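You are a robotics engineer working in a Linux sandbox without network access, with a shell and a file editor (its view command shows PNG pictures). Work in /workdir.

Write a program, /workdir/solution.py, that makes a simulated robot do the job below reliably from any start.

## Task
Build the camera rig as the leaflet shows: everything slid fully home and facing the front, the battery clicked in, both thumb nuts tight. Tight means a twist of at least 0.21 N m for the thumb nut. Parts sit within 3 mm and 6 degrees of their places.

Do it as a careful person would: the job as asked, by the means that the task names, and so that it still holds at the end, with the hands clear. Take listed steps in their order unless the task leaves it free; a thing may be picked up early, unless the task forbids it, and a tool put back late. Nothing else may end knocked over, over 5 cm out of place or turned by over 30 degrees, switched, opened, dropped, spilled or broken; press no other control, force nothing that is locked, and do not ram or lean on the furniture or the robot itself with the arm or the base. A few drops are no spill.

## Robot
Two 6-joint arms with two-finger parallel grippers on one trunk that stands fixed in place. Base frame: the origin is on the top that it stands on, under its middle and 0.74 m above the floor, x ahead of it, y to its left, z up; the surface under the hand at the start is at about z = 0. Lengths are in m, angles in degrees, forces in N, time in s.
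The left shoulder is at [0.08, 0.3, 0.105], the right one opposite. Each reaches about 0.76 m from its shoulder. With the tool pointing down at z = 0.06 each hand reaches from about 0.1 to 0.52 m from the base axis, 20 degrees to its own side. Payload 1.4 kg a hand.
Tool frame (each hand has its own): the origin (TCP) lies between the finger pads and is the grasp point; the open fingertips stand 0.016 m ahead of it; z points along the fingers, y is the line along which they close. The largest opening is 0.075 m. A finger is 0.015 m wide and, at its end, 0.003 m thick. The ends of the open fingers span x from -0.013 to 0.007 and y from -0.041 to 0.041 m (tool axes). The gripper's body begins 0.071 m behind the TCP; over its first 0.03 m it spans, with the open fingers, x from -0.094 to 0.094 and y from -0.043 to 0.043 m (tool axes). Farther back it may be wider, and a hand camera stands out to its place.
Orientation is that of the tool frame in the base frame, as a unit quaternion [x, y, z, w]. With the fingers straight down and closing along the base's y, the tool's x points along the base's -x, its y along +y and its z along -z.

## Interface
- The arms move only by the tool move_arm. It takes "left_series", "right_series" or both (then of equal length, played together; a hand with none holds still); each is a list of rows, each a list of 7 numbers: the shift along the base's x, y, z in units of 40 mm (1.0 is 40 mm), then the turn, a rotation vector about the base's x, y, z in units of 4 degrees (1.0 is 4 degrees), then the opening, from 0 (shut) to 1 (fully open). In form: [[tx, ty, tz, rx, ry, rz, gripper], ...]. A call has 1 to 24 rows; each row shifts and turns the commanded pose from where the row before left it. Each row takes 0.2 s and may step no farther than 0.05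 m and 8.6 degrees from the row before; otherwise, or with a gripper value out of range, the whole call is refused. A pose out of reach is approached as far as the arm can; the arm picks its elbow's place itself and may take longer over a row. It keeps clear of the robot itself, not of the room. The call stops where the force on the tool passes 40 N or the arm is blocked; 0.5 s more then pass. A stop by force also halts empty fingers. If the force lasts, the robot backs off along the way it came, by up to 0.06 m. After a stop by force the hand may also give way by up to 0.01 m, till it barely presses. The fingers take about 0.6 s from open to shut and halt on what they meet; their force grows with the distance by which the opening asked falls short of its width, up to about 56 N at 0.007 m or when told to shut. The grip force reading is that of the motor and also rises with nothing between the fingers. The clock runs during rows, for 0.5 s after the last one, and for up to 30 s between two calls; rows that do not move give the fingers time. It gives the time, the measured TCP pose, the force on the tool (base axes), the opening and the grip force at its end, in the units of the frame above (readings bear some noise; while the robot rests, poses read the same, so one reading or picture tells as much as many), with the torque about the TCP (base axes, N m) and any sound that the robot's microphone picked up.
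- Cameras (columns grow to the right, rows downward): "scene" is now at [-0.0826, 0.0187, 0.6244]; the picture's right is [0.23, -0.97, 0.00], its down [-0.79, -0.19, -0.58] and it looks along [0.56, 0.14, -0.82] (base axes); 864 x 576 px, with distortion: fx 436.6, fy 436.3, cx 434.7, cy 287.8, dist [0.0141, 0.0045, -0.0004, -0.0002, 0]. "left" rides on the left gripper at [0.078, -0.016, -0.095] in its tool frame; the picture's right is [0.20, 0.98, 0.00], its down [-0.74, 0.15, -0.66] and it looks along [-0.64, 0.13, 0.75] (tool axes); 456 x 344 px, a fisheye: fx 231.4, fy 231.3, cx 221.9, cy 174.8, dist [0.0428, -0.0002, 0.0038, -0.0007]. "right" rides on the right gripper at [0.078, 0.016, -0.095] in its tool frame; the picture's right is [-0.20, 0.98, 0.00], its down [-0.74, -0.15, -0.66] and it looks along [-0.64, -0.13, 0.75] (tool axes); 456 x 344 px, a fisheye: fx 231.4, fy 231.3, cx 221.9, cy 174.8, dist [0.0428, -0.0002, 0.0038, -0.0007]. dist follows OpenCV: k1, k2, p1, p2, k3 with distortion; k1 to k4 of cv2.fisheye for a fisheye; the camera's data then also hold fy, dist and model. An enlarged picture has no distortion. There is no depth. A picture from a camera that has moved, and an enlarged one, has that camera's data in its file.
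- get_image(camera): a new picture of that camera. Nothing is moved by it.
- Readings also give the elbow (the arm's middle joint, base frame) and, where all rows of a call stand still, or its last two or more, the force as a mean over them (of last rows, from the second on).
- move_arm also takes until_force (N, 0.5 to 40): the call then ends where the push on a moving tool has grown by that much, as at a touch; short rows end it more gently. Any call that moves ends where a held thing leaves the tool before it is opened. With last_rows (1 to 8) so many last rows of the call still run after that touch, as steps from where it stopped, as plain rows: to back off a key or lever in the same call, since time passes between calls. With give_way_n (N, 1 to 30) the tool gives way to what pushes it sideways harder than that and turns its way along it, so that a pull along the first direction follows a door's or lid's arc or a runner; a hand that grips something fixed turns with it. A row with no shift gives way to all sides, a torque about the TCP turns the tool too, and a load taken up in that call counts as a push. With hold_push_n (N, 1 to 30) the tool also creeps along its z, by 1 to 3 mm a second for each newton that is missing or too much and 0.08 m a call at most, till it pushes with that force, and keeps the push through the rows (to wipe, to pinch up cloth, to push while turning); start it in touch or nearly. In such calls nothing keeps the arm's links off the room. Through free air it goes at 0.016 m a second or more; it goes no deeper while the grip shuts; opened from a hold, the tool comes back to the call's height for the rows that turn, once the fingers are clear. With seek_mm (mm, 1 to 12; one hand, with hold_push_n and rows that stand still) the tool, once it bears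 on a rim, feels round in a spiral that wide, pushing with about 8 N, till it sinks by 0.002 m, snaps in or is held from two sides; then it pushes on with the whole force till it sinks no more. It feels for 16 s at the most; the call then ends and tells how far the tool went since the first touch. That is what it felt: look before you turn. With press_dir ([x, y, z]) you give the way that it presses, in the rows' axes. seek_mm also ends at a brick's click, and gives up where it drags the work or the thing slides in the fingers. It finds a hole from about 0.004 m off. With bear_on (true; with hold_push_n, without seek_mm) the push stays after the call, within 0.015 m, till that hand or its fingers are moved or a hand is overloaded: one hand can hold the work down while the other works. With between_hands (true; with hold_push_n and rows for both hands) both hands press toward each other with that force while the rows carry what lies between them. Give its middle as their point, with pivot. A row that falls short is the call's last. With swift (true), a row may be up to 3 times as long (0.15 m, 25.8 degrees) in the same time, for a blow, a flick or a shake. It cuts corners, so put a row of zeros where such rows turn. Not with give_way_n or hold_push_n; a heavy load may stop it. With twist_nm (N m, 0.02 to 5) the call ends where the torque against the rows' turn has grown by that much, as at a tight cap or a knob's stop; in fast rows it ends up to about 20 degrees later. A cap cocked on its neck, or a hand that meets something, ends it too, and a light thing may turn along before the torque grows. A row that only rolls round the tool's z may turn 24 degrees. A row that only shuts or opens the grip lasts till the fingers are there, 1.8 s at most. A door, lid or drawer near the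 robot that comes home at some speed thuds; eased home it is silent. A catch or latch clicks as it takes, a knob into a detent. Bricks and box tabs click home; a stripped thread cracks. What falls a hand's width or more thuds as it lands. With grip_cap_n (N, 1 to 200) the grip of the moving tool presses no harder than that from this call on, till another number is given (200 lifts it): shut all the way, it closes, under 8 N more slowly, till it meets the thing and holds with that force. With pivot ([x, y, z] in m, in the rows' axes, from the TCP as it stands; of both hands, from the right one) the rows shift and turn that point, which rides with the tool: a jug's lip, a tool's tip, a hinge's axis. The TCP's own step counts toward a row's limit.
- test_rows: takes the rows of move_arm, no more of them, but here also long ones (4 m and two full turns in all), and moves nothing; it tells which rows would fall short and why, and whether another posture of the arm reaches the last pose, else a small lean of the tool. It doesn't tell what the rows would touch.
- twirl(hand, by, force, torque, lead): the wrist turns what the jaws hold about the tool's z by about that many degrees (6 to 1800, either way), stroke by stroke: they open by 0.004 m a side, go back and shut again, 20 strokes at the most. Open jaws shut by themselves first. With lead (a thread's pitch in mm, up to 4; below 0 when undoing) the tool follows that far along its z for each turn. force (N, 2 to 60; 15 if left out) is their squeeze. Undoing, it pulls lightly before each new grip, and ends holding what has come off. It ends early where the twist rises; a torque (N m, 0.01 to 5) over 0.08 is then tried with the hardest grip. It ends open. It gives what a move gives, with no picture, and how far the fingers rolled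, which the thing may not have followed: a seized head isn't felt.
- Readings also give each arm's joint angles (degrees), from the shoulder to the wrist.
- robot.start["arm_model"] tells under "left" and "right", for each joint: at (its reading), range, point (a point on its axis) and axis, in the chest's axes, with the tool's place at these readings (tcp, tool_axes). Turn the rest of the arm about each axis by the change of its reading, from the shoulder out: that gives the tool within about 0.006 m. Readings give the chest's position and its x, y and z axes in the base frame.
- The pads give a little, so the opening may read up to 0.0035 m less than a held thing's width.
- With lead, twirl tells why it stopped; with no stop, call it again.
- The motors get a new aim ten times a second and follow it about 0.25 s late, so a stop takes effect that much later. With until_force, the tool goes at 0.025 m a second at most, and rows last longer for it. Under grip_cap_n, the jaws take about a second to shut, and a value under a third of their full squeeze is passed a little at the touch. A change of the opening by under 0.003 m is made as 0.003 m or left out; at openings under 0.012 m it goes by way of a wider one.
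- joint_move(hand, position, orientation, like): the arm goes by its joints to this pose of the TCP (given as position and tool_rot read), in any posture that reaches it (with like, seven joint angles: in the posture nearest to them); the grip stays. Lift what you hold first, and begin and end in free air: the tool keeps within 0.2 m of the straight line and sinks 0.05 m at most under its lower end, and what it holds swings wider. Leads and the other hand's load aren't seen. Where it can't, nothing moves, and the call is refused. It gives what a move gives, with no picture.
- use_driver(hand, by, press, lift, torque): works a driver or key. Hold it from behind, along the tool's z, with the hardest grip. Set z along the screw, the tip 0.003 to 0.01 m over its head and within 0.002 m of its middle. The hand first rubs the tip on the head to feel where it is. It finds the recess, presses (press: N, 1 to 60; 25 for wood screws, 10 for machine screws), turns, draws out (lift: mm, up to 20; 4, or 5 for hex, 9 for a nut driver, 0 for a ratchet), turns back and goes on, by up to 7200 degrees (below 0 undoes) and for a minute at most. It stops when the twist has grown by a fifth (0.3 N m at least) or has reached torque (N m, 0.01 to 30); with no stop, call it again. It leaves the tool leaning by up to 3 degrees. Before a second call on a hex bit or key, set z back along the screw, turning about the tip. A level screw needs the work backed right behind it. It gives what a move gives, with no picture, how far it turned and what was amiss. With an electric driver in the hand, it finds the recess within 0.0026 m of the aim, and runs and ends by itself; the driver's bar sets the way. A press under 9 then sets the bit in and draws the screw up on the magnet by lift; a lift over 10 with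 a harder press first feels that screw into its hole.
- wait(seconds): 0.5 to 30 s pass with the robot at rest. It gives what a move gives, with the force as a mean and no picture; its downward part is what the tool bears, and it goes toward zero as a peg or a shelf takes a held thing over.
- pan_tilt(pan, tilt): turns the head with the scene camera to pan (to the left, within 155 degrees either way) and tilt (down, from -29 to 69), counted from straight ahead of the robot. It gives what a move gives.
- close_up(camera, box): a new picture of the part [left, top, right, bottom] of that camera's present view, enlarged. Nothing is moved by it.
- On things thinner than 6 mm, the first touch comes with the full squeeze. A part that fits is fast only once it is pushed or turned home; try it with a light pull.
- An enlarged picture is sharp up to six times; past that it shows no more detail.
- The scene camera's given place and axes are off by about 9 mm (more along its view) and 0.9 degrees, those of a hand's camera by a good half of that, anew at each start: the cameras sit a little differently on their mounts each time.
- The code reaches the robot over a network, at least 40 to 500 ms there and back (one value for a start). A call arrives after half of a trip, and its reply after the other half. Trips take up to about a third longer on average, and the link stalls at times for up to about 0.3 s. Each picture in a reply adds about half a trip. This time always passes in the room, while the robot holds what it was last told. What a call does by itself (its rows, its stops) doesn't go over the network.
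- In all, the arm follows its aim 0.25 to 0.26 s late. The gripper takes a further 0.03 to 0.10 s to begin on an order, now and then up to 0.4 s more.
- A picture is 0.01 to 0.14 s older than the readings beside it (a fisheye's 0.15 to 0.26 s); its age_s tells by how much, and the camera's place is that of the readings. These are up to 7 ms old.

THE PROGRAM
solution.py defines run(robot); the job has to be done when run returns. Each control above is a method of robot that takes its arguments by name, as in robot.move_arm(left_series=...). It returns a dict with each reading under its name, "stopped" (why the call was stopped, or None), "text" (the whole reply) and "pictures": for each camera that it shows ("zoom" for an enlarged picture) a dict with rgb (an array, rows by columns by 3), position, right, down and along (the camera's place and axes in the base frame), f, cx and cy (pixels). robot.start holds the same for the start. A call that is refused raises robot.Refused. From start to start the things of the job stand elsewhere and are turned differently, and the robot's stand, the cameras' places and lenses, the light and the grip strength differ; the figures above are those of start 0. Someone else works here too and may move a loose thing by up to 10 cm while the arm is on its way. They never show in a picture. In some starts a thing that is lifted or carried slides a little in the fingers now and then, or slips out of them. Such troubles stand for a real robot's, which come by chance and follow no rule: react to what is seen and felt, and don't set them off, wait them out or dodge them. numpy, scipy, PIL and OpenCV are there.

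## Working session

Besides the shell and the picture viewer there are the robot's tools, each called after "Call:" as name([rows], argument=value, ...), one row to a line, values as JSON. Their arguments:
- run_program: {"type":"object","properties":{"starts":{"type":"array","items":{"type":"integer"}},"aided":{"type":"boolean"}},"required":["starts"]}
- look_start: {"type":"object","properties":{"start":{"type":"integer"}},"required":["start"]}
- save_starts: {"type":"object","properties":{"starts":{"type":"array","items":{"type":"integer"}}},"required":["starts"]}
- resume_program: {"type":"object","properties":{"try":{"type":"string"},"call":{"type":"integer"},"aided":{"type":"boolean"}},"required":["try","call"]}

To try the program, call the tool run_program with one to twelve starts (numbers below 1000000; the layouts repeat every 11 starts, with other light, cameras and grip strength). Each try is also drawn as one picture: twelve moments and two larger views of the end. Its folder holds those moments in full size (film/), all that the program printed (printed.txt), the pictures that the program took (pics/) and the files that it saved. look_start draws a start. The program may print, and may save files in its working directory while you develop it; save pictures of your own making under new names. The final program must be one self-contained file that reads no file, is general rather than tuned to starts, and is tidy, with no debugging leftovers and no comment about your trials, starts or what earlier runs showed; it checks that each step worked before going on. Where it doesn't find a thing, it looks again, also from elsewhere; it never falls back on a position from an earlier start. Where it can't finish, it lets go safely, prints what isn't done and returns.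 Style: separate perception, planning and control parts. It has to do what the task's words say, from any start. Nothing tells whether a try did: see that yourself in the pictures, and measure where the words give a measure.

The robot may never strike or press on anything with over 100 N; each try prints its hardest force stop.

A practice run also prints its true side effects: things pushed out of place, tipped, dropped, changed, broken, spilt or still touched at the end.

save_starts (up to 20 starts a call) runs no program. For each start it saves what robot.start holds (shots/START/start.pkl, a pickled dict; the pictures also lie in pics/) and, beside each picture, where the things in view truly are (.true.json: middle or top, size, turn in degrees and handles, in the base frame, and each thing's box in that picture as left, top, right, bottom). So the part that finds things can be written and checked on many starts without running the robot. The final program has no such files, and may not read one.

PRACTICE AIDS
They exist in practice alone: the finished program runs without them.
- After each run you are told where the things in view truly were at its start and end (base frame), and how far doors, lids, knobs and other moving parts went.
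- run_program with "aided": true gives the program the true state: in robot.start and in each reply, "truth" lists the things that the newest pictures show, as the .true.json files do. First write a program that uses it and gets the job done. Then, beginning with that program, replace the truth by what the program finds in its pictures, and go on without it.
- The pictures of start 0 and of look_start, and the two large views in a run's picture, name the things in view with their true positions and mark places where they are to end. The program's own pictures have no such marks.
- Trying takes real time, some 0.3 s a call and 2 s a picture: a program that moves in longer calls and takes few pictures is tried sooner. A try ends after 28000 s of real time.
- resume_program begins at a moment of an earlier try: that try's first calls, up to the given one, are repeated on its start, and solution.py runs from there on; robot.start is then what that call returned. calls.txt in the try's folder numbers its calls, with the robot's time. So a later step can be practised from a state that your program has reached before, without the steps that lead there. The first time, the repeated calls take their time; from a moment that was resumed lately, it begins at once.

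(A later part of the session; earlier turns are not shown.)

Call:
run_program(starts=[105,106,104,107], aided=true)

```text
start 105: the program ran to its end; ended at 2101 s after 988 calls; force stops 0; side effects: none; picture: runs/046_start105/film.png
truly, at the start (base frame, m): rig stand middle [0.407, 0.159, 0.082], turned -135.0 degrees; compact camera middle [0.553, 0.317, 0.035], turned -166.0 degrees; lens hood middle [0.528, 0.456, 0.025], turned 108.0 degrees; wooden grip middle [0.693, 0.392, 0.048], turned 50.0 degrees; wooden grip middle [0.16, -0.058, 0.048], turned 81.0 degrees; top bar middle [0.268, 0.426, 0.009], turned -127.0 degrees; camera light middle [0.09, -0.102, 0.03], turned -56.0 degrees; colour filter middle [0.243, 0.019, 0.034], turned -123.0 degrees; shotgun microphone middle [0.264, -0.097, 0.024], turned -170.0 degrees; foam windshield middle [0.105, 0.153, 0.015], turned -17.0 degrees; camera battery middle [0.422, 0.411, 0.008], turned 123.0 degrees; thumb nut middle [0.343, 0.273, 0.008], turned -114.0 degrees; thumb nut middle [0.245, 0.145, 0.008], turned -112.0 degrees; filter holder middle [0.243, 0.019, 0.011], turned -123.0 degrees; rig leaflet middle [0.575, -0.01, 0.273], turned -135.0 degrees
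truly, at the end (base frame, m): rig stand middle [0.406, 0.16, 0.082], turned -135.0 degrees; compact camera middle [0.398, 0.169, 0.075], turned -135.0 degrees; lens hood middle [0.372, 0.194, 0.079], turned -135.0 degrees; wooden grip middle [0.484, 0.231, 0.087], turned -23.0 degrees; wooden grip middle [0.335, 0.083, 0.087], turned 93.0 degrees; top bar middle [0.401, 0.165, 0.144], turned -135.0 degrees; camera light middle [0.44, 0.19, 0.177], turned -134.0 degrees; colour filter middle [0.435, 0.195, 0.195], turned -134.0 degrees; shotgun microphone middle [0.372, 0.129, 0.171], turned -131.0 degrees; foam windshield middle [0.351, 0.148, 0.18], turned -131.0 degrees; camera battery middle [0.39, 0.137, 0.104], turned 45.0 degrees; thumb nut middle [0.484, 0.231, 0.154], turned -94.0 degrees; thumb nut middle [0.335, 0.082, 0.154], turned 128.0 degrees
Setback: the windshield does not lie in the fingers as it should.
Setback: the windshield does not lie in the fingers as it should.
Setback: the windshield does not lie in the fingers as it should.
The rig is built.

start 106: the program ran to its end; ended at 237 s after 106 calls; force stops 0; side effects: vr camera is still touched; vr bar is still touched; picture: runs/046_start106/film.png
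truly, at the start (base frame, m): rig stand middle [0.537, 0.11, 0.082], turned -142.0 degrees; compact camera middle [0.647, 0.291, 0.035], turned -131.0 degrees; lens hood middle [0.745, 0.374, 0.025], turned 4.0 degrees; wooden grip middle [0.626, 0.391, 0.048], turned -84.0 degrees; wooden grip middle [0.371, -0.278, 0.048], turned 128.0 degrees; top bar middle [0.341, 0.271, 0.009], turned 31.0 degrees; camera light middle [0.129, -0.133, 0.03], turned 24.0 degrees; colour filter middle [0.369, -0.058, 0.034], turned -116.0 degrees; shotgun microphone middle [0.271, -0.132, 0.024], turned -129.0 degrees; foam windshield middle [0.21, 0.102, 0.015], turned -19.0 degrees; camera battery middle [0.558, 0.358, 0.008], turned -6.0 degrees; thumb nut middle [0.459, 0.246, 0.008], turned -62.0 degrees; thumb nut middle [0.389, 0.138, 0.008], turned 114.0 degrees; filter holder middle [0.369, -0.058, 0.011], turned -116.0 degrees; rig leaflet middle [0.681, -0.045, 0.273], turned -135.0 degrees
truly, at the end (base frame, m): rig stand middle [0.537, 0.11, 0.082], turned -142.0 degrees; compact camera middle [0.506, 0.156, 0.111], turned -142.0 degrees; lens hood middle [0.745, 0.374, 0.025], turned 4.0 degrees; wooden grip middle [0.626, 0.391, 0.048], turned -84.0 degrees; wooden grip middle [0.371, -0.278, 0.048], turned 128.0 degrees; top bar middle [0.364, 0.268, 0.009], turned 28.0 degrees; camera light middle [0.129, -0.133, 0.03], turned 24.0 degrees; colour filter middle [0.369, -0.058, 0.034], turned -116.0 degrees; shotgun microphone middle [0.271, -0.132, 0.024], turned -129.0 degrees; foam windshield middle [0.21, 0.102, 0.015], turned -19.0 degrees; thumb nut middle [0.459, 0.246, 0.008], turned -62.0 degrees; thumb nut middle [0.389, 0.138, 0.008], turned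 114.0 degrees; filter holder middle [0.369, -0.058, 0.011], turned -116.0 degrees; rig leaflet middle [0.681, -0.045, 0.273], turned -135.0 degrees
Setback: the left arm has met something.
Setback: the left arm has met something.
Setback: the left arm has met something.
Setback: the left arm has met something.

start 104: the program ran to its end; ended at 1829 s after 946 calls; force stops 0; side effects: vr muff is still touched; picture: runs/046_start104/film.png
truly, at the start (base frame, m): rig stand middle [0.427, 0.301, 0.082], turned -89.0 degrees; compact camera middle [0.453, 0.545, 0.035], turned -3.0 degrees; lens hood middle [0.278, 0.607, 0.025], turned -20.0 degrees; wooden grip middle [0.416, 0.763, 0.048], turned 52.0 degrees; wooden grip middle [0.181, 0.18, 0.048], turned 27.0 degrees; top bar middle [0.202, 0.373, 0.009], turned -82.0 degrees; camera light middle [0.465, 0.039, 0.03], turned 14.0 degrees; colour filter middle [0.382, 0.075, 0.034], turned -85.0 degrees; shotgun microphone middle [0.317, 0.048, 0.024], turned 13.0 degrees; foam windshield middle [0.483, -0.107, 0.015], turned 158.0 degrees; camera battery middle [0.356, 0.533, 0.008], turned 6.0 degrees; thumb nut middle [0.411, 0.463, 0.008], turned -126.0 degrees; thumb nut middle [0.292, 0.268, 0.008], turned 46.0 degrees; filter holder middle [0.382, 0.075, 0.011], turned -85.0 degrees
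truly, at the end (base frame, m): rig stand middle [0.427, 0.301, 0.082], turned -89.0 degrees; compact camera middle [0.415, 0.301, 0.075], turned -89.0 degrees; lens hood middle [0.379, 0.301, 0.079], turned -89.0 degrees; wooden grip middle [0.434, 0.197, 0.087], turned -73.0 degrees; wooden grip middle [0.431, 0.407, 0.087], turned 17.0 degrees; top bar middle [0.421, 0.302, 0.144], turned -89.0 degrees; camera light middle [0.43, 0.348, 0.177], turned -89.0 degrees; colour filter middle [0.423, 0.348, 0.195], turned -89.0 degrees; shotgun microphone middle [0.427, 0.258, 0.171], turned -89.0 degrees; foam windshield middle [0.275, 0.001, 0.043], turned -63.0 degrees; camera battery middle [0.433, 0.274, 0.104], turned 91.0 degrees; thumb nut middle [0.431, 0.407, 0.154], turned -24.0 degrees; thumb nut middle [0.434, 0.197, 0.154], turned -89.0 degrees; filter holder middle [0.38, 0.077, 0.011], turned -85.0 degrees
Setback: the right arm was stopped: stopped in row 5 (right hand): the held thing left the tool; the commanded pose is now the measured one.
Setback: the windshield has slipped.
Setback: the windshield does not lie in the fingers as it should.
Setback: the windshield does not lie in the fingers as it should.

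start 107: the program ran to its end; ended at 2275 s after 1191 calls; force stops 1, the hardest at 40 N; side effects: none; picture: runs/046_start107/film.png
truly, at the start (base frame, m): rig stand middle [0.446, -0.181, 0.082], turned -40.0 degrees; compact camera middle [0.28, -0.008, 0.035], turned -20.0 degrees; lens hood middle [0.126, 0.071, 0.025], turned -43.0 degrees; wooden grip middle [0.107, -0.121, 0.048], turned 58.0 degrees; wooden grip middle [0.609, -0.248, 0.048], turned -140.0 degrees; top bar middle [0.233, -0.294, 0.009], turned -51.0 degrees; camera light middle [0.717, -0.523, 0.03], turned 125.0 degrees; colour filter middle [0.602, -0.354, 0.034], turned -58.0 degrees; shotgun microphone middle [0.642, -0.46, 0.024], turned -108.0 degrees; foam windshield middle [0.359, -0.436, 0.015], turned 124.0 degrees; camera battery middle [0.229, -0.11, 0.008], turned -20.0 degrees; thumb nut middle [0.324, -0.251, 0.008], turned -9.0 degrees; thumb nut middle [0.423, -0.349, 0.008], turned -30.0 degrees; rig leaflet middle [0.611, -0.029, 0.273], turned -45.0 degrees
truly, at the end (base frame, m): rig stand middle [0.446, -0.18, 0.082], turned -40.0 degrees; compact camera middle [0.438, -0.189, 0.075], turned -42.0 degrees; lens hood middle [0.414, -0.216, 0.079], turned -42.0 degrees; wooden grip middle [0.368, -0.109, 0.087], turned 71.0 degrees; wooden grip middle [0.53, -0.244, 0.087], turned 171.0 degrees; top bar middle [0.441, -0.185, 0.144], turned -40.0 degrees; camera light middle [0.413, -0.149, 0.177], turned -40.0 degrees; colour filter middle [0.409, -0.153, 0.195], turned -40.0 degrees; shotgun microphone middle [0.479, -0.211, 0.171], turned -39.0 degrees; foam windshield middle [0.461, -0.232, 0.18], turned -39.0 degrees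; camera battery middle [0.47, -0.195, 0.104], turned 138.0 degrees; thumb nut middle [0.369, -0.108, 0.154], turned -123.0 degrees; thumb nut middle [0.529, -0.244, 0.154], turned -42.0 degrees
Setback: the windshield does not lie in the fingers as it should.
Setback: the windshield has slipped.
Setback: the windshield does not go in.
The rig is built.
```

```bash
cd /workdir && ls runs | tail -8 && wc -l src/*.py && cat dev/lg.sh && cat dev/m10.py && cat dev/hooks.py
```

```text
042_start104
043_start104
044_start110
045_start110
046_start104
046_start105
046_start106
046_start107
   209 src/a_geometry.py
   234 src/b_solids.py
   116 src/c_models.py
   244 src/d_vision.py
   142 src/d_wsearch.py
   223 src/e_belief.py
   286 src/f_world.py
   254 src/f_xfinder.py
   146 src/g_paths.py
   530 src/h_grasps.py
    54 src/h_looks.py
   242 src/i_control.py
   137 src/i_scout.py
   428 src/j_skills.py
    89 src/k_job.py
  3334 total
#!/bin/bash
for r in runs/$1*; do echo $r; grep -vE "  see.*([^DE]|D )$|SAVED|check_load|  reach|seize|slide_to${2:+|$2}" $r/log.txt | sed -E 's/ +/ /g' | cut -c1-150; done
class Stop(BaseException): pass
_fit = Job.fit
def _f(s, joint, tol):
    if s.fitting is None and (s.done or ['start'])[-1] not in s.__dict__.setdefault('saved', []):
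        s.saved.append((s.done or ['start'])[-1]); save(s, s.saved[-1])
        if CFG.get('until') == s.saved[-1]: raise Stop
    say('=====', joint.name, f'cpu {time.process_time():.0f}', time.strftime('%H:%M:%S'))
    if s.world.setbacks > CFG.get('setbacks', 99): raise Stop
    _fit(s, joint, tol)
Job.fit = _f
def run(robot):
    global ROBOT
    ROBOT = Counted(robot)
    if 'state' in CFG: job = load('/workdir/runs/' + CFG['state'])
    else:
        if robot.start.get('truth'): TRUE.extend(layout_of(robot))
        job = Job(ROBOT)
    JOB.append(job)
    try:
        if 'state' in CFG: job.scout.start = lambda: None
        if CFG.get('until') == 'found':
            job.persist(job.scout.start, 1); job.persist(lambda: job.scout.find_missing(8), 1); say('END', [f'{b.kind[:4]} {off(b.kind, b.pose())} c{b.certainty:.0f}' for b in job.world.known()], 'MISSING', [b.kind for b in job.world.missing()])
        else: job.run()
    except Stop: pass
    say('FINISHED', job.done, f'cpu {time.process_time():.0f}', time.strftime('%H:%M:%S'))


# ---- development hooks ----
import pickle, io, os, sys, time, json
np.set_printoptions(precision=2, suppress=True, linewidth=200)
class Counted:
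    def __init__(s, robot, n=0): s.r = robot; s.n = n; s.start = robot.start; s.Refused = robot.Refused; s.truth = {}; s.last = None
    def __getattr__(s, name):
        f = getattr(s.r, name)
        def g(**k):
            r = f(**k); s.n += 1; s.last = r
            if r.get('truth'): s.truth = r['truth']
            if name != 'close_up' and name != 'get_image':
                t = r.get('text', '')
                extra = [l for l in t.split('\n') if any(w in l.lower() for w in ('sound', 'heard', 'click', 'thud', 'slip', 'short'))]
                if extra: say('   text:', ' | '.join(extra)[:300])
            return r
        return g
ROBOT = None
LOG = open('log.txt', 'w')
def fmt(a):
    if isinstance(a, np.ndarray) and a.shape == (6,): return '[' + ' '.join(f'{v:.1f}' for v in a / spread_of(1, 1)) + ']'
    if isinstance(a, (float, np.floating)): return f'{a:.4g}'
    return str(a)
def say(*a): LOG.write(f'{ROBOT.n if ROBOT else 0} ' + ' '.join(map(fmt, a)) + '\n'); LOG.flush()
def spy(cls, name, after):
    f = getattr(cls, name) if isinstance(cls, type) else globals()[name]
    def g(*a, **k):
        r = f(*a, **k); t = after(r, *a, **k)
        if t is not None: say(f'  {name}', *t)
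        return r
    if isinstance(cls, type): setattr(cls, name, g)
    else: globals()[name] = g
def mis(s):
    a, b, c = s.misfit(); return f'short {a/MM:.1f} beside {b/MM:.1f} turn {c/DEG:.1f}'
def frc(s): return np.round(s.host.pose()[:3, :3].T @ s.driver.force, 0)
def tiperr(s): return np.round((apply(s.body.pose_in(s.host), s.tips) - apply(s.joint.at(0), s.tips)) / MM, 1).tolist()
spy(Fitting, 'try_mouth', lambda r, s, d, a: (a, r, tiperr(s), frc(s)))
spy(Fitting, 'approach', lambda r, s: (tiperr(s), 'doubt', np.sqrt(np.diag(s.body.doubt(s.host)))))
spy(Fitting, 'wiggle', lambda r, s, *a: (a, mis(s), frc(s)))
spy(Fitting, 'slide_to', lambda r, s, *a: ('   ', mis(s), frc(s)))
spy(Fitting, 'advance', lambda r, s: (mis(s),))
spy(Fitting, 'inspect', lambda r, s, c: (mis(s),))
spy(Fitting, 'regrasp', lambda r, s: (mis(s),))
spy(Fitting, 'twist', lambda r, s, a: (f'{r:.2f} h {s.short()/MM:.1f} w {s.arm.width/MM:.1f}',))
spy(Driver, 'home_in', lambda r, s, g, o, m, t: (f'{m()/MM:.2f}',))
spy(Handler, 'reach', lambda r, s, b, h, *a: (pose_twist(inv(b.pose() @ h.tool()) @ h.arm.tool.pose()),))
spy(Handler, 'seize', lambda r, s, b, h: None if b.joint else (f'{h.arm.width/MM:.1f}/{h.grasp.pinch.width}', ROBOT.last[h.arm.hand + '_grasp_force']))
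spy(Handler, 'check_load', lambda r, s, a: (pose_twist(inv(a.load.grasp.pads()) @ inv(a.load.local) @ pose(a.load.grasp.pinch.contact())),))
def describe(leg):
    if leg is None: return 'NONE'
    T = leg.body.pose() @ leg.pick.tool()
    return f"{leg.body.kind} {leg.pick.arm.hand[0]}{leg.pick.grasp.pinch.centre}{'S'*leg.pick.grasp.skewed}{np.arccos(-T[2,2])/DEG:.0f}deg cost {leg.cost:.1f} " + ('PASS' if leg.taker else 'seat' if leg.goal is None else f'put {leg.goal[:2,3].round(2)}')
spy(None, 'plan_leg', lambda r, *a: (describe(r),))
spy(None, 'plan_stroke', lambda r, *a: (r and (r[0].hand, round(np.arccos(-r[1].tool[2, 2]) / DEG), 6 * len(r[2]) - 6),))
_learn = Driver.learn
def _l(s, start):
    with open('follow.pkl', 'ab') as f: pickle.dump(dict(hand=s.arm.hand, start=start, q=s.arm.q, miss=s.command - s.lean * s.friction - s.bearing(s.arm.q) - s.arm.q, lean=s.lean.copy(), friction=s.friction.copy(), load=s.arm.load and s.arm.load.kind), f)
    _learn(s, start)
Driver.learn = _l
_send = Driver.send
def _sd(s, commands, **o):
    c0 = s.command
    try: _send(s, commands, **o)
    except Trouble as t:
        if 'stopped' in str(t): say('   SEND from', np.round(c0 / DEG).tolist(), 'to', np.round(commands[-1] / DEG).tolist(), len(commands), 'at', np.round(s.arm.q / DEG).tolist(), s.force)
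        raise
Driver.send = _sd
_tr = Trouble.__init__
def _t(s, *a): _tr(s, *a); say('TROUBLE', *a)
Trouble.__init__ = _t
SHARED = {**{'M' + k: v for k, v in MODELS.items()}, **{'H' + k: v for k, v in HANDLINGS.items()}}
class P(pickle.Pickler):
    def persistent_id(s, o):
        if isinstance(o, Counted): return 'robot'
        if isinstance(o, type) and globals().get(o.__name__) is o and o.__module__ == World.__module__: return 'C' + o.__name__
        if isinstance(o, (Model, Handling)): return next(k for k, v in SHARED.items() if v is o)
class U(pickle.Unpickler):
    def persistent_load(s, k): return ROBOT if k == 'robot' else globals()[k[1:]] if k[0] == 'C' else SHARED[k]
Scout.__getstate__ = lambda s: {k: v for k, v in s.__dict__.items() if k != 'start'}
Finder.__getstate__ = lambda s: {**s.__dict__, 'patterns': {}}
def _gs(s): return {**s.__dict__, 'rgb': None, 'ov': None, '_levels': []}
View.__getstate__ = _gs
def save(state, tag):
    with open(f'state_{tag.replace(" ", "_")}.pkl', 'wb') as f: pickle.dump(ROBOT.n, f); P(f).dump(state)
    say('SAVED', tag)
def load(path):
    with open(path, 'rb') as f: ROBOT.n = pickle.load(f); return U(f).load()
_init = Sighting.__init__
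SHOTS = [0]
def _sight(s, world, view, camera, frame, pieces, leeway=0.0):
    _init(s, world, view, camera, frame, pieces, leeway)
    s.view, s.name = view, getattr(frame, 'kind', 'tool')
    if s.length > 0 and CFG.get('draw', 1):
        cams, poses = s.fit.place(s.fit.x); s.px = Edges(view, cams[0], s.fit.models, poses, s.fit.wanted, 3, 1500).pixels
Sighting.__init__ = _sight
def _seen(s, w, view, camera, body, tell=True):
    if s.length > 0 and CFG.get('draw', 1):
        if not hasattr(view, 'ov'): view.ov = (255 * (view.rgb[:, :, ::-1] / 255.) ** .6).astype('u1').copy(); view.n = ROBOT.n
        for x, y in np.rint(s.px).astype(int):
            if 0 <= y < view.ov.shape[0] and 0 <= x < view.ov.shape[1]: view.ov[y, x] = (255, 0, 255) if s.good else (0, 255, 255)
        cv2.imwrite(f'ov{view.n:04d}.jpg', view.ov, [1, 88])
    if s.length > 0 and tell: say('     see', camera.name[0], s.name, f'{s.score:.2f} {s.length*1e3:.0f}mm', s.fit.x, 'WIDE' * (np.ndim(s.leeway) > 0) + ('' if s.good else ' BAD' if s.shown else ' few'))
spy(World, 'best_sighting', _seen)
spy(Finder, 'bear_out', lambda r, s, c, b: (b.kind, 'lost' if b.astray else 'ok' if b.found_from is None else 'open'))
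def kind_of(n): return {'leaflet': 'easel'}.get(n.split()[-1], n.split()[-1])
def layout_of(robot):
    tr = robot.start['truth']; tr = tr['things'] if isinstance(tr, dict) else tr
    st = next(t for t in tr if 'stand' in t['name'])
    lay = min(LAYOUTS.values(), key=lambda l: np.linalg.norm(np.array(l[0]['centre']) - st['centre']))
    out = []
    for t in lay:
        n = kind_of(t['name']); T = flat_pose(*t['centre'][:2], t['yaw'] * DEG, .005 if n == 'filter' else 0)
        out.append((n, T @ rest(n, LYING) if t['tilt'] else T))
    return out
def truth_world(robot, w=None):
    w = w or World(robot)
    for n, T in layout_of(robot):
        b = next(b for b in w.missing() if b.kind == n); suppose(b, b.model, None, T, 1.5, 1, True); b.astray = False; b.certainty = 99; w.on_table.append(T[:2, 3])
    return w
TRUE = []
def off(kind, T):
    if not TRUE: return ''
    k = kind.replace('filled_', ''); m = MODELS[k]
    U = min((U for n, U in TRUE if n == k), key=lambda U: np.linalg.norm(apply(U, m.centre) - apply(T, m.centre)))
    d = np.linalg.norm(apply(U, m.centre) - apply(T, m.centre)) / MM; a = min(pose_gap(T @ S, U)[1] for S in symmetries_of(k)) / DEG
    return f'{"T" if d < 20 and a < 12 else "R" if d < 20 else "F"}{d:.0f}/{a:.0f}'
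def _trials(r, s, body, view, camera, centre):
    if CFG.get('draw', 1) and r:
        best = max(r, key=lambda t: t.evidence).sighting; best.name = body.kind; _seen(best, s.world, view, camera, body, False)
    return (camera.name[0], body.kind, ' '.join(f'[{off(body.kind, t.guess.pose)} g{t.guess.score:.2f} f{t.sighting.score:.2f} e{t.evidence:.0f}]' for t in r))
spy(Finder, 'trials', _trials)
spy(Finder, 'accept', lambda r, s, t, rv: (t.body.kind, off(t.body.kind, t.body.pose()), f'cert {t.body.certainty:.0f}', t.body.centre()))
spy(Finder, 'recall', lambda r, s, c, b: (b.kind, not b.astray))
spy(Finder, 'search', lambda r, s, c, *a: (c.name, 'missing', [b.kind for b in s.world.missing()], f'cpu {time.process_time():.0f}'))
spy(World, 'lose', lambda r, s, b: (b.kind,))
spy(Scout, 'go_to_lookout', lambda r, s, l: (len(l), r and r.hand, r and r.tool.pose()[:3, 3]))
spy(Scout, 'overlook', lambda r, s, b, h: (r,))
spy(Scout, 'calibrate', lambda r, s, a: (a.hand, np.round(a.links.errors[:6] / DEG, 1).tolist()))
import traceback
_persist = Job.persist
def _p(s, action, attempts):
    def act():
        try: action()
        except Trouble: raise
        except Exception: say('CRASH', traceback.format_exc()); raise
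    return _persist(s, act, attempts)
Job.persist = _p
def truth_of(body):
    tr = ROBOT.truth; tr = tr['things'] if isinstance(tr, dict) else tr
    c = [t for t in tr if kind_of(t['name']) == body.kind]
    return min(c, key=lambda t: np.linalg.norm(body.centre() - t['centre'])) if c else None
JOB = []
def presave(cls, name):
    f = getattr(cls, name)
    def g(s, *a):
        if JOB: save(JOB[0], f'{name}{ROBOT.n}')
        return f(s, *a)
    setattr(cls, name, g)
presave(Fitting, 'click'); presave(Fitting, 'tighten')
spy(Driver, 'bear_down', lambda r, s, f, p: (s.arm.hand, f, (s.arm.q / DEG).round().tolist(), s.heard))
def peek(s):
    if not CFG.get('peek'): return ''
    ROBOT.get_image(camera=s.arm.hand)
    out = []
    for b in (s.body, s.host):
        t = truth_of(b); out.append(None if t is None else (np.round(np.array(t['centre']) * 1e3, 1).tolist(), t.get('yaw')))
    return f'TRUE {out} belief {(s.body.centre() * 1e3).round(1)}'
spy(Fitting, 'push', lambda r, s, *a: (peek(s),) if CFG.get('peek') else None)
```

```bash
cd /workdir && cat src/k_job.py src/j_skills.py
```

```text
# =====================================================================================
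# The job
# =====================================================================================

class Job:
    """Goes through the leaflet's steps; a step that fails is cleared up and tried anew."""

    ATTEMPTS = 6

    def __init__(self, robot):
        self.world = World(robot)
        self.drivers = Drivers(self.world)
        self.scout = Scout(self.world, self.drivers)
        self.handler = Handler(self.world, self.drivers, self.scout)
        self.fitting, self.done = None, []

    def persist(self, action, attempts):
        """Tells whether an action worked in one of so many attempts."""
        for _ in range(attempts):
            try:
                action()
                return True
            except (Trouble, self.world.robot.Refused, ValueError) as trouble:
                print(f"Setback: {trouble}.")
                self.world.setbacks += 1
        return False

    def part_for(self, joint):
        """The thing that is in a joint already, or else the nearest one that is free."""
        seat = apply(self.world.the(joint.host).pose(), np.array(joint.seat) * MM)
        parts = [body for body in self.world.bodies
                 if body.kind == joint.kind and (body.joint is None or body.joint.name == joint.name)]
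        return min(parts, key=lambda body: (body.joint is None, body.grasp is None, body.astray,
                                            np.linalg.norm(body.centre() - seat)))

    def clear_up(self, keep):
        """Frees the hands after a setback; a part that was on its way to its seat may be kept in hand."""
        fitting, self.fitting = self.fitting, None
        if fitting is not None:
            fitting.body.setbacks += 1
            keep = keep and fitting.arm is not None and (fitting.body.setbacks % 2 == 1 or fitting.body.kind == "filter")
            if fitting.arm is not None and fitting.arm.load is fitting.body:
                fitting.break_off()
        for arm in self.world.arms:
            if arm.load is not None and not arm.load.grasp.fills(arm.width):
                self.handler.give_up_lost(arm)
            if arm.load is None:
                self.handler.get_clear(arm)
        for arm in self.world.arms:
            if arm.load is not None and not (keep and fitting is not None):
                self.handler.set_down(arm)

    def fit(self, joint, tolerance):
        world = self.world
        if self.fitting is not None or any(arm.load is not None for arm in world.arms):
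            self.clear_up(keep=True)
        if all(arm.load is None for arm in world.arms):
            self.scout.find_missing(12 if self.part_for(joint).astray or world.the(joint.host).astray else 3)
        body, host = self.part_for(joint), world.the(joint.host)
        if body.astray or host.astray:
            raise Trouble(f"the {(body if body.astray else host).kind} is not to be found")
        self.fitting = Fitting(self.handler, joint, body, host)
        self.fitting.run(tolerance)
        self.fitting = None

    def build(self):
        for joint in JOINTS:
            if joint.name not in self.done:
                if not self.persist(lambda: self.fit(joint, 1.5 * MM), self.ATTEMPTS):
                    return
                self.done.append(joint.name)

    def withdraw(self):
        self.clear_up(keep=False)
        for driver in self.drivers.values():
            driver.park()

    def run(self):
        if self.persist(self.scout.start, 2):
            self.build()
        self.persist(self.withdraw, 3)
        undone = [joint.name for joint in JOINTS if joint.name not in self.done]
        print("Not done: " + ", ".join(undone) + "." if undone else "The rig is built.")


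def run(robot):
    Job(robot).run()


# =====================================================================================
# Control: taking, passing and putting down
# =====================================================================================

class Handler:
    """Takes things, passes them from hand to hand and puts them down."""

    def __init__(self, world, drivers, scout):
        self.world, self.drivers, self.scout = world, drivers, scout

    def opening_for(self, body, hold):
        """The widest useful opening that the things round a grasp allow."""
        world, arm = self.world, hold.arm
        q = arm.posture_for(body.pose() @ hold.tool())[0][None]
        openings = [min(hold.grasp.width() + room * MM, WIDEST) for room in (24, 18, 12)]
        gaps = [Space(arm, world.obstacles(arm, [body]), world.wall, opening).clearance(q, 6 * MM)[0] for opening in openings]
        return next(opening for opening, gap in zip(openings, gaps) if gap > gaps[-1] - MM)

    def reach(self, body, hold, opening, tolerance=1.5 * MM):
        """Brings the open fingers round a thing, steering by the hand's camera."""
        arm, driver = hold.arm, self.drivers[hold.arm]

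        def aim(back):
            return body.pose() @ hold.tool() @ shift(z=-back)

        driver.opening = opening
        driver.travel(driver.first_free([aim(back) for back in (0.05, 0.04, 0.03)]))
        for back in (0.02, 0.0):
            body.loosen(spread_of([0.5, 0.5, 0.1], [0.1, 0.1, 0.5]), body.level_axes())
            if not self.world.look_at(arm.camera, body).good:
                self.world.lose(body)
                raise Trouble(f"the {body.kind} is not where it was")
            driver.glide(aim(back), 6 * MM)
        for _ in range(2):
            if pose_gap(arm.tool.pose(), aim(0))[0] > tolerance:
                driver.glide(aim(0))

    def seize(self, body, hold):
        self.drivers[hold.arm].shut(HANDLINGS[body.kind].squeeze)
        if not hold.grasp.fills(hold.arm.width):
            raise Trouble(f"the fingers have missed the {body.kind}")

    def take(self, body, hold):
        """The thing now rides in the fingers, which have centred it."""
        arm, grasp = hold.arm, hold.grasp
        body.relabel(hold.symmetry)
        body.attach(arm.tool)
        arm.load, body.grasp = body, grasp
        body.loosen(spread_of([0.7, 3, 0.7], np.array([3, 2, 3]) * (1 + 3 * grasp.skewed)), grasp.pads())
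        body.expect(arm.tool, inv(grasp.tool), spread_of([50, 0.3, 50], np.array([1, 50, 1]) * (1 + 20 * grasp.skewed)), grasp.pads())

    def check_load(self, arm):
        """Looks how the load lies in the fingers."""
        body = arm.load
        if not (self.world.look_at(arm.camera, body).good or self.world.look_at(self.world.scene, body).good):
            raise Trouble(f"the {body.kind} does not lie in the fingers as it should")

    def pick(self, body, hold):
        driver = self.drivers.use(hold.arm)
        self.reach(body, hold, self.opening_for(body, hold))
        lift = lift_of(hold.arm, body.kind, body.pose())
        self.seize(body, hold)
        self.take(body, hold)
        driver.withdraw(lift)
        self.check_load(hold.arm)

    def open_hand(self, arm, parent, room=12 * MM):
        """Opens the fingers; the load stays on a parent from now on."""
        body, opening = arm.load, arm.load.grasp.width() + room
        body.attach(parent)
        arm.load = body.grasp = None
        self.drivers[arm].open(opening)

    def back_off(self, arm):
        self.drivers[arm].withdraw(-0.035 * arm.tool.pose()[:3, 2])

    def put(self, arm, goal):
        driver, body = self.drivers[arm], arm.load
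        driver.travel(driver.posture(arm.tool_for(pose(lift_of(arm, body.kind, goal)) @ goal)))
        self.check_load(arm)
        self.world.look_at(self.world.scene, body)
        driver.glide(arm.tool_for(shift(z=5 * MM) @ goal))
        driver.glide(arm.tool_for(shift(z=-2 * MM) @ goal), 2.5 * MM, free=False)
        driver.press([arm.q], -1.5 * Z, apply(body.local, body.model.centre))
        driver.relax()
        self.open_hand(arm, None)
        body.loosen(spread_of(2, 3), body.level_axes())
        body.expect(None, goal, spread_of([50, 50, 0.2], [0.2, 0.2, 50]), body.level_axes())
        self.back_off(arm)
        if not self.world.look_at(arm.camera, body).good:
            body.astray = body.tumbled = True
            raise Trouble(f"the {body.kind} does not stand as it was put down")

    def set_down(self, arm):
        """Puts the load on a free spot, or the filter back in its holder."""
        self.drivers.use(arm)
        goal = plan_set_down(self.world, arm)
        if goal is None:
            raise Trouble(f"there is no place to put the {arm.load.kind} down")
        self.put(arm, goal)

    def give_up_lost(self, arm):
        """Opens fingers that have lost their load, which may lie in any way below them."""
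        body = arm.load
        self.open_hand(arm, None)
        body.local = shift(z=-apply(body.pose(), body.model.corners)[:, 2].min()) @ body.local
        body.astray, body.tumbled, body.joint = True, True, None

    def get_clear(self, arm):
        """Opens an empty hand and draws it back from whatever it is close to."""
        driver = self.drivers[arm]
        if driver.opening == 0:
            driver.relax()
            driver.open(arm.width + 0.016)
        if driver.space().clearance(arm.q[None])[0] < 0.015:
            self.back_off(arm)

    def hand_over(self, giver, goal, taker):
        body, driver = giver.load, self.drivers[giver]
        driver.travel(driver.posture(giver.tool_for(goal)))
        self.check_load(giver)
        self.world.look_at(self.world.scene, body)
        self.reach(body, taker, min(taker.grasp.width() + PASSING_ROOM, WIDEST), MM)
        self.seize(body, taker)
        self.open_hand(giver, None, PASSING_ROOM)
        self.take(body, taker)
        self.back_off(giver)
        driver.park()
        self.check_load(taker.arm)

    def fetch(self, body, joint, host):
        """Gets a thing into a hand that can fit it; its axes are then those that it will have in its seat."""
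        for _ in range(10):
            if body.astray:
                raise Trouble(f"the {body.kind} is not where it was")
            leg = plan_leg(self.world, body, joint, host)
            if leg is None:
                raise Trouble(f"no grasp takes the {body.kind} to its seat")
            if not self.scout.overlook(leg.body, leg.pick):
                self.scout.find_missing(4)
                continue
            self.pick(leg.body, leg.pick)
            if leg.taker is not None:
                self.hand_over(leg.pick.arm, leg.goal, leg.taker)
            elif leg.goal is not None:
                self.put(leg.pick.arm, leg.goal)
            if leg.seat_symmetry is not None:
                body.relabel(inv(leg.seat_symmetry))
                return (leg.taker or leg.pick).arm
        raise Trouble(f"the {body.kind} does not come into a fitting grasp")


# =====================================================================================
# Control: fitting a thing to its host
# =====================================================================================

class Fitting:
    """One step of the leaflet."""

    DITHERS = [(0, 0), (0, 0), *[(radius * math.cos(2.4 * i), radius * math.sin(2.4 * i))
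                                 for i, radius in enumerate(np.linspace(0.7, 2.0, 12) * MM)]]
    LATCH_FORCES = (32, 38, 44, 52)
    PITCH, TIGHT = 1.25 * MM, 0.25

    def __init__(self, handler, joint, body, host):
        self.handler, self.world, self.joint, self.body, self.host = handler, handler.world, joint, body, host
        self.tips, self.stop = np.array(joint.tips) * MM, joint.last_stretch * MM
        self.arm = self.driver = None

    def misfit(self):
        """How far the thing is short of its seat, how far beside its way, and by how much it is turned."""
        handling, centre, T = HANDLINGS[self.body.kind], self.body.model.centre, self.body.pose_in(self.host)
        error = inv(self.joint.at(0)) @ T @ self.joint.symmetry_toward(T)
        offset, turned = apply(error, centre) - centre, rotvec(error[:3, :3])
        return (-offset @ self.joint.way, np.linalg.norm(np.cross(offset, self.joint.way)),
                np.linalg.norm(turned - handling.round * (turned @ handling.round)))

    def short(self):
        return self.misfit()[0]

    def engaged(self):
        short, beside, turned = self.misfit()
        return -4 * MM < short < (self.joint.travel - 3) * MM and beside < 4 * MM and turned < 8 * DEG

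    def seated(self, tolerance):
        short, beside, turned = self.misfit()
        return self.engaged() and short < tolerance and beside < 3 * MM and turned < 6 * DEG

    def aim(self, T):
        """The tool's pose that gives the thing a pose on its host."""
        return self.arm.tool_for(self.host.pose() @ T)

    def work_with(self, arm):
        self.arm, self.driver = arm, self.handler.drivers.use(arm)

    def study(self, radius):
        """Looks at the thing's tips and at its host, with the hand's camera and from the head."""
        bodies = self.world.family(self.host) + [self.body]
        for tip in self.tips if np.ptp(self.tips) > 0.1 else [self.tips.mean(0)]:
            for camera in (self.arm.camera, self.world.scene):
                self.world.look(camera, bodies, apply(self.body.pose(), tip), radius)

    def inspect(self, cameras):
        """Looks how the thing sits now that it has been let go."""
        body = self.body
        body.loosen(spread_of(0.8 + 1.5 * np.abs(self.joint.way), 1.5), pose(body.model.centre))
        sightings = [self.world.look(camera, self.world.family(body), body.centre(), body.model.radius + 0.03)[body]
                     for camera in cameras]
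        if not any(sighting.good for sighting in sightings):
            body.astray = body.tumbled = True
            raise Trouble(f"the {self.joint.name} is not to be seen in its place")

    def approach(self):
        self.driver.travel(self.driver.first_free([self.aim(self.joint.entry(gap)) for gap in (0.022, 0.016, 0.01)]))
        self.handler.check_load(self.arm)
        self.world.look(self.arm.camera, self.world.family(self.host) + [self.body])
        self.study(0.06)
        self.driver.glide(self.aim(self.joint.entry(6 * MM)), 5 * MM)
        self.study(0.04)

    def push(self, postures, force, down=1.0):
        """Moves on while pushing along the way; a foot is held down in its shoe, and a host is held home in its own."""
        effort = force * self.joint.way - self.joint.shoe * down * Z
        if self.joint.way[2] and self.host.joint is not None and self.host.joint.shoe:
            effort = effort + (0.4 + 0.2 * force) * Y
        self.driver.press(postures, self.host.pose()[:3, :3] @ effort, apply(self.body.local, self.tips.mean(0)))

    def slide_to(self, short, down=1.0):
        self.push(self.driver.line(self.aim(self.joint.at(short)), 3.5 * MM), 0.5 + 0.4 * down * self.joint.shoe, down)

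    def wiggle(self, force, down=1.0):
        middle = pose(apply(self.body.local, self.tips.mean(0)))
        angle = min(2 * DEG, 1.5 * MM / (np.ptp(self.tips[:, 0]) / 2 + MM))
        tools = [self.arm.tool.pose() @ middle @ turn(axis, side * angle) @ inv(middle)
                 for axis in self.body.local[:3, :3].T for side in (1, 1, -1, -1, 0)]
        self.push(self.driver.postures_near(tools), force, down)

    def try_mouth(self, dither, attempt):
        """Lines the tips up just before the host and tries once whether they go in."""
        joint, driver, travel = self.joint, self.driver, self.joint.travel * MM
        onward = -Z if joint.shoe else joint.way
        hover = pose(dither[0] * X + dither[1] * np.cross(onward, X) * (not joint.shoe)) @ joint.entry(2.5 * MM)

        def misses():
            return apply(self.body.pose_in(self.host), self.tips) - apply(hover, self.tips)

        goal, inside = driver.posture(np.array([self.aim(hover), self.aim(pose(8 * MM * onward) @ hover)]))
        driver.home_in(goal, inside, lambda: np.linalg.norm(np.cross(misses(), onward), axis=1).max(),
                       (1.0 if joint.shoe else 0.45) * MM)
        depth = (4.5 if joint.shoe else 8.5) * MM - misses().mean(0) @ onward
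        driver.carry_on(np.outer(np.linspace(0, depth / (8 * MM), 6)[1:], inside - goal))
        if not joint.shoe:
            return self.short() < travel - 3 * MM
        down = min(1.5 + attempt, 6)
        self.slide_to(travel - 0.011, down)
        if self.short() > travel - 7 * MM:
            self.wiggle(joint.forces[0], down)
        return self.short() < travel - 6 * MM

    def enter(self):
        for attempt, dither in enumerate(self.DITHERS[:7 if self.joint.shoe else None]):
            if self.try_mouth(dither, attempt):
                return
            if attempt % 3 == 0:
                self.study(0.04)
                if self.short() < (self.joint.travel - (7 if self.joint.shoe else 4)) * MM:
                    return
            self.draw_out(5 * MM)
            if attempt % 3 == 1:
                self.handler.check_load(self.arm)
                self.study(0.04)
        raise Trouble(f"the {self.joint.name} does not go in")

    def draw_out(self, gap):
        """Takes the thing back the way that it came."""
        stops = [self.joint.at(self.joint.travel * MM)] * self.joint.shoe + [self.joint.entry(gap)]
        for T in stops:
            self.driver.glide(self.aim(T), 4 * MM, free=False)

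    def advance(self):
        """Slides the thing on till it is home; where it sticks, it is rocked and pushed harder."""
        forces = list(self.joint.forces)
        while forces and self.short() > self.stop + MM:
            before = self.short()
            step = min(before - self.stop + 2 * MM, 0.025 if self.joint.way[2] else 0.012)
            self.slide_to(before - step)
            if before - self.short() < 0.35 * step and self.short() > self.stop + MM:
                self.wiggle(forces.pop(0))
        self.push([self.arm.q] * 2, self.joint.forces[0])
        self.driver.relax()

    def drive_home(self):
        body = self.body
        for _ in range(3):
            self.advance()
            body.loosen(0.2 * np.sqrt(np.diag(body.play())))
            self.world.look(self.arm.camera, self.world.family(self.host) + [body], body.centre(), body.model.radius + 0.02)
            if self.short() < self.stop + 2 * MM:
                break
        if self.short() > self.stop + 5 * MM:
            raise Trouble(f"the {self.joint.name} sticks on its way")
        self.release()
        self.inspect([self.arm.camera, self.world.scene])

    def release(self):
        self.handler.open_hand(self.arm, self.host)
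        self.body.joint = self.joint
        self.handler.back_off(self.arm)

    def regrasp(self):
        hold = plan_regrasp(self.world, self.body, self.joint, self.host)
        if hold is None:
            raise Trouble(f"no grasp reaches the {self.joint.name} where it sits")
        self.body.relabel(self.joint.symmetry_toward(self.body.pose_in(self.host)))
        self.work_with(hold.arm)
        self.handler.reach(self.body, hold, self.handler.opening_for(self.body, hold))
        self.handler.seize(self.body, hold)
        self.handler.take(self.body, hold)
        self.body.relabel(inv(hold.symmetry))

    def click(self):
        """Presses the thing into its latch with the shut fingers."""
        def top():
            return apply(self.body.pose(), self.body.model.high * Z)

        def aim(height):
            return pose(top() + height * Z, rotation) @ pose(-FINGERTIP)

        plan = plan_press(self.world, self.body, top(), self.host.pose()[:3, :3] @ Y)
        if plan is None:
            raise Trouble(f"no finger reaches the {self.joint.name}")
        arm, rotation, way = plan
        self.work_with(arm)
        driver = self.driver
        driver.travel(driver.first_free([aim(0.02), aim(0.012)]))
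        self.world.look(arm.camera, self.world.family(self.body), self.body.centre(), 0.05)
        driver.shut(20)
        driver.heard = ""
        for force in self.LATCH_FORCES:
            driver.glide(aim(4 * MM), 5 * MM, force == self.LATCH_FORCES[0])
            driver.glide(aim(-MM), 2 * MM, free=False)
            driver.bear_down(force * way, FINGERTIP)
            if "snap" in driver.heard or "click" in driver.heard:
                break
        driver.withdraw(0.03 * Z)
        driver.open(WIDEST)
        self.body.nudge(np.concatenate([-self.short() * Z / 2, np.zeros(3)]))
        self.body.loosen(spread_of([0, 0, 5], 0))
        self.inspect([arm.camera, self.world.scene])

    def twist(self, axis):
        """The torque about an upright axis that the tool reads."""
        return (self.driver.moment + np.cross(self.arm.tool.pose()[:3, 3] - axis[:3, 3], self.driver.force))[2]

    def tighten(self):
        """Turns the nut down stroke by stroke, till two strokes running meet the torque."""
        def axis():
            return self.host.pose() @ self.joint.at(max(0.0, self.short()))

        def arc():
            return self.driver.posture(np.array([axis() @ turn(Z, angle) @ grasp.tool for angle in angles]))

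        def stroke(down):
            postures = arc()
            self.driver.press([*postures[1:], postures[-1]], -down * Z, grasp.pinch.contact())
            return self.twist(axis())

        body, plan = self.body, plan_stroke(self.world, self.body, axis())
        if plan is None:
            raise Trouble(f"no hand can turn the {self.joint.name}")
        arm, grasp, angles = plan
        self.work_with(arm)
        middle = len(angles) // 2
        hold = Hold(arm, grasp, inv(body.pose()) @ axis() @ turn(Z, angles[middle]))
        self.handler.reach(body, hold, STROKE_OPENING)
        self.driver.follow(arc()[middle::-1])
        idle, sinking, met = stroke(0.0), self.PITCH * np.ptp(angles) / (2 * math.pi), 0
        for count in range(int(2 * self.stop / sinking) + 4):
            self.driver.follow(arc()[-2::-1])
            if count % 3 == 0:
                body.loosen(spread_of([0.2, 0.2, 0.6], 0.3))
                self.world.look(arm.camera, [self.host, self.world.the("bar"), body], body.centre(), 0.04)
            self.handler.seize(body, hold)
            met = met + 1 if stroke(1.0) - idle > self.TIGHT else 0
            self.driver.relax()
            self.driver.open(STROKE_OPENING)
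            body.nudge(np.concatenate([-np.clip(self.short(), 0, sinking) * Z, np.zeros(3)]))
            if met == 2:
                break
        self.driver.follow(arc()[:middle - 1:-1], free=False)
        self.handler.back_off(arm)
        self.inspect([arm.camera, self.world.scene])
        if met < 2:
            raise Trouble(f"the {self.joint.name} does not get tight")

    def break_off(self):
        """Leaves the thing on its host if it is well in, or else takes it back out."""
        short, beside, _ = self.misfit()
        self.driver.relax()
        if self.engaged() and (short < 0.6 * self.joint.travel * MM or not self.body.grasp.fills(self.arm.width)):
            self.release()
            self.inspect([self.arm.camera, self.world.scene])
        elif short < (self.joint.travel + 10) * MM and beside < 0.015 and self.body.grasp.fills(self.arm.width):
            self.draw_out(0.015)

    def run(self, tolerance):
        """Does what is still to do of the step."""
        if not self.engaged():
            holder = next((arm for arm in self.world.arms if arm.load is self.body), None)
            self.work_with(holder or self.handler.fetch(self.body, self.joint, self.host))
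            self.approach()
            self.enter()
            self.drive_home()
        if self.engaged() and self.short() > (self.stop + 4 * MM if self.stop else tolerance):
            self.regrasp()
            self.drive_home()
            tolerance = 3 * MM
        if self.engaged() and self.joint.kind == "battery" and self.short() > tolerance:
            self.click()
        if self.engaged() and self.joint.kind == "nut":
            self.tighten()
            tolerance = 3 * MM
        if not self.seated(tolerance):
            raise Trouble(f"the {self.joint.name} does not sit as it should")
        self.body.expect(self.host, self.joint.at(0) @ inv(self.joint.symmetry_toward(self.body.pose_in(self.host))),
                         spread_of(0.7, 1.5 + 90 * np.abs(HANDLINGS[self.body.kind].round)), pose(self.body.model.centre))
```

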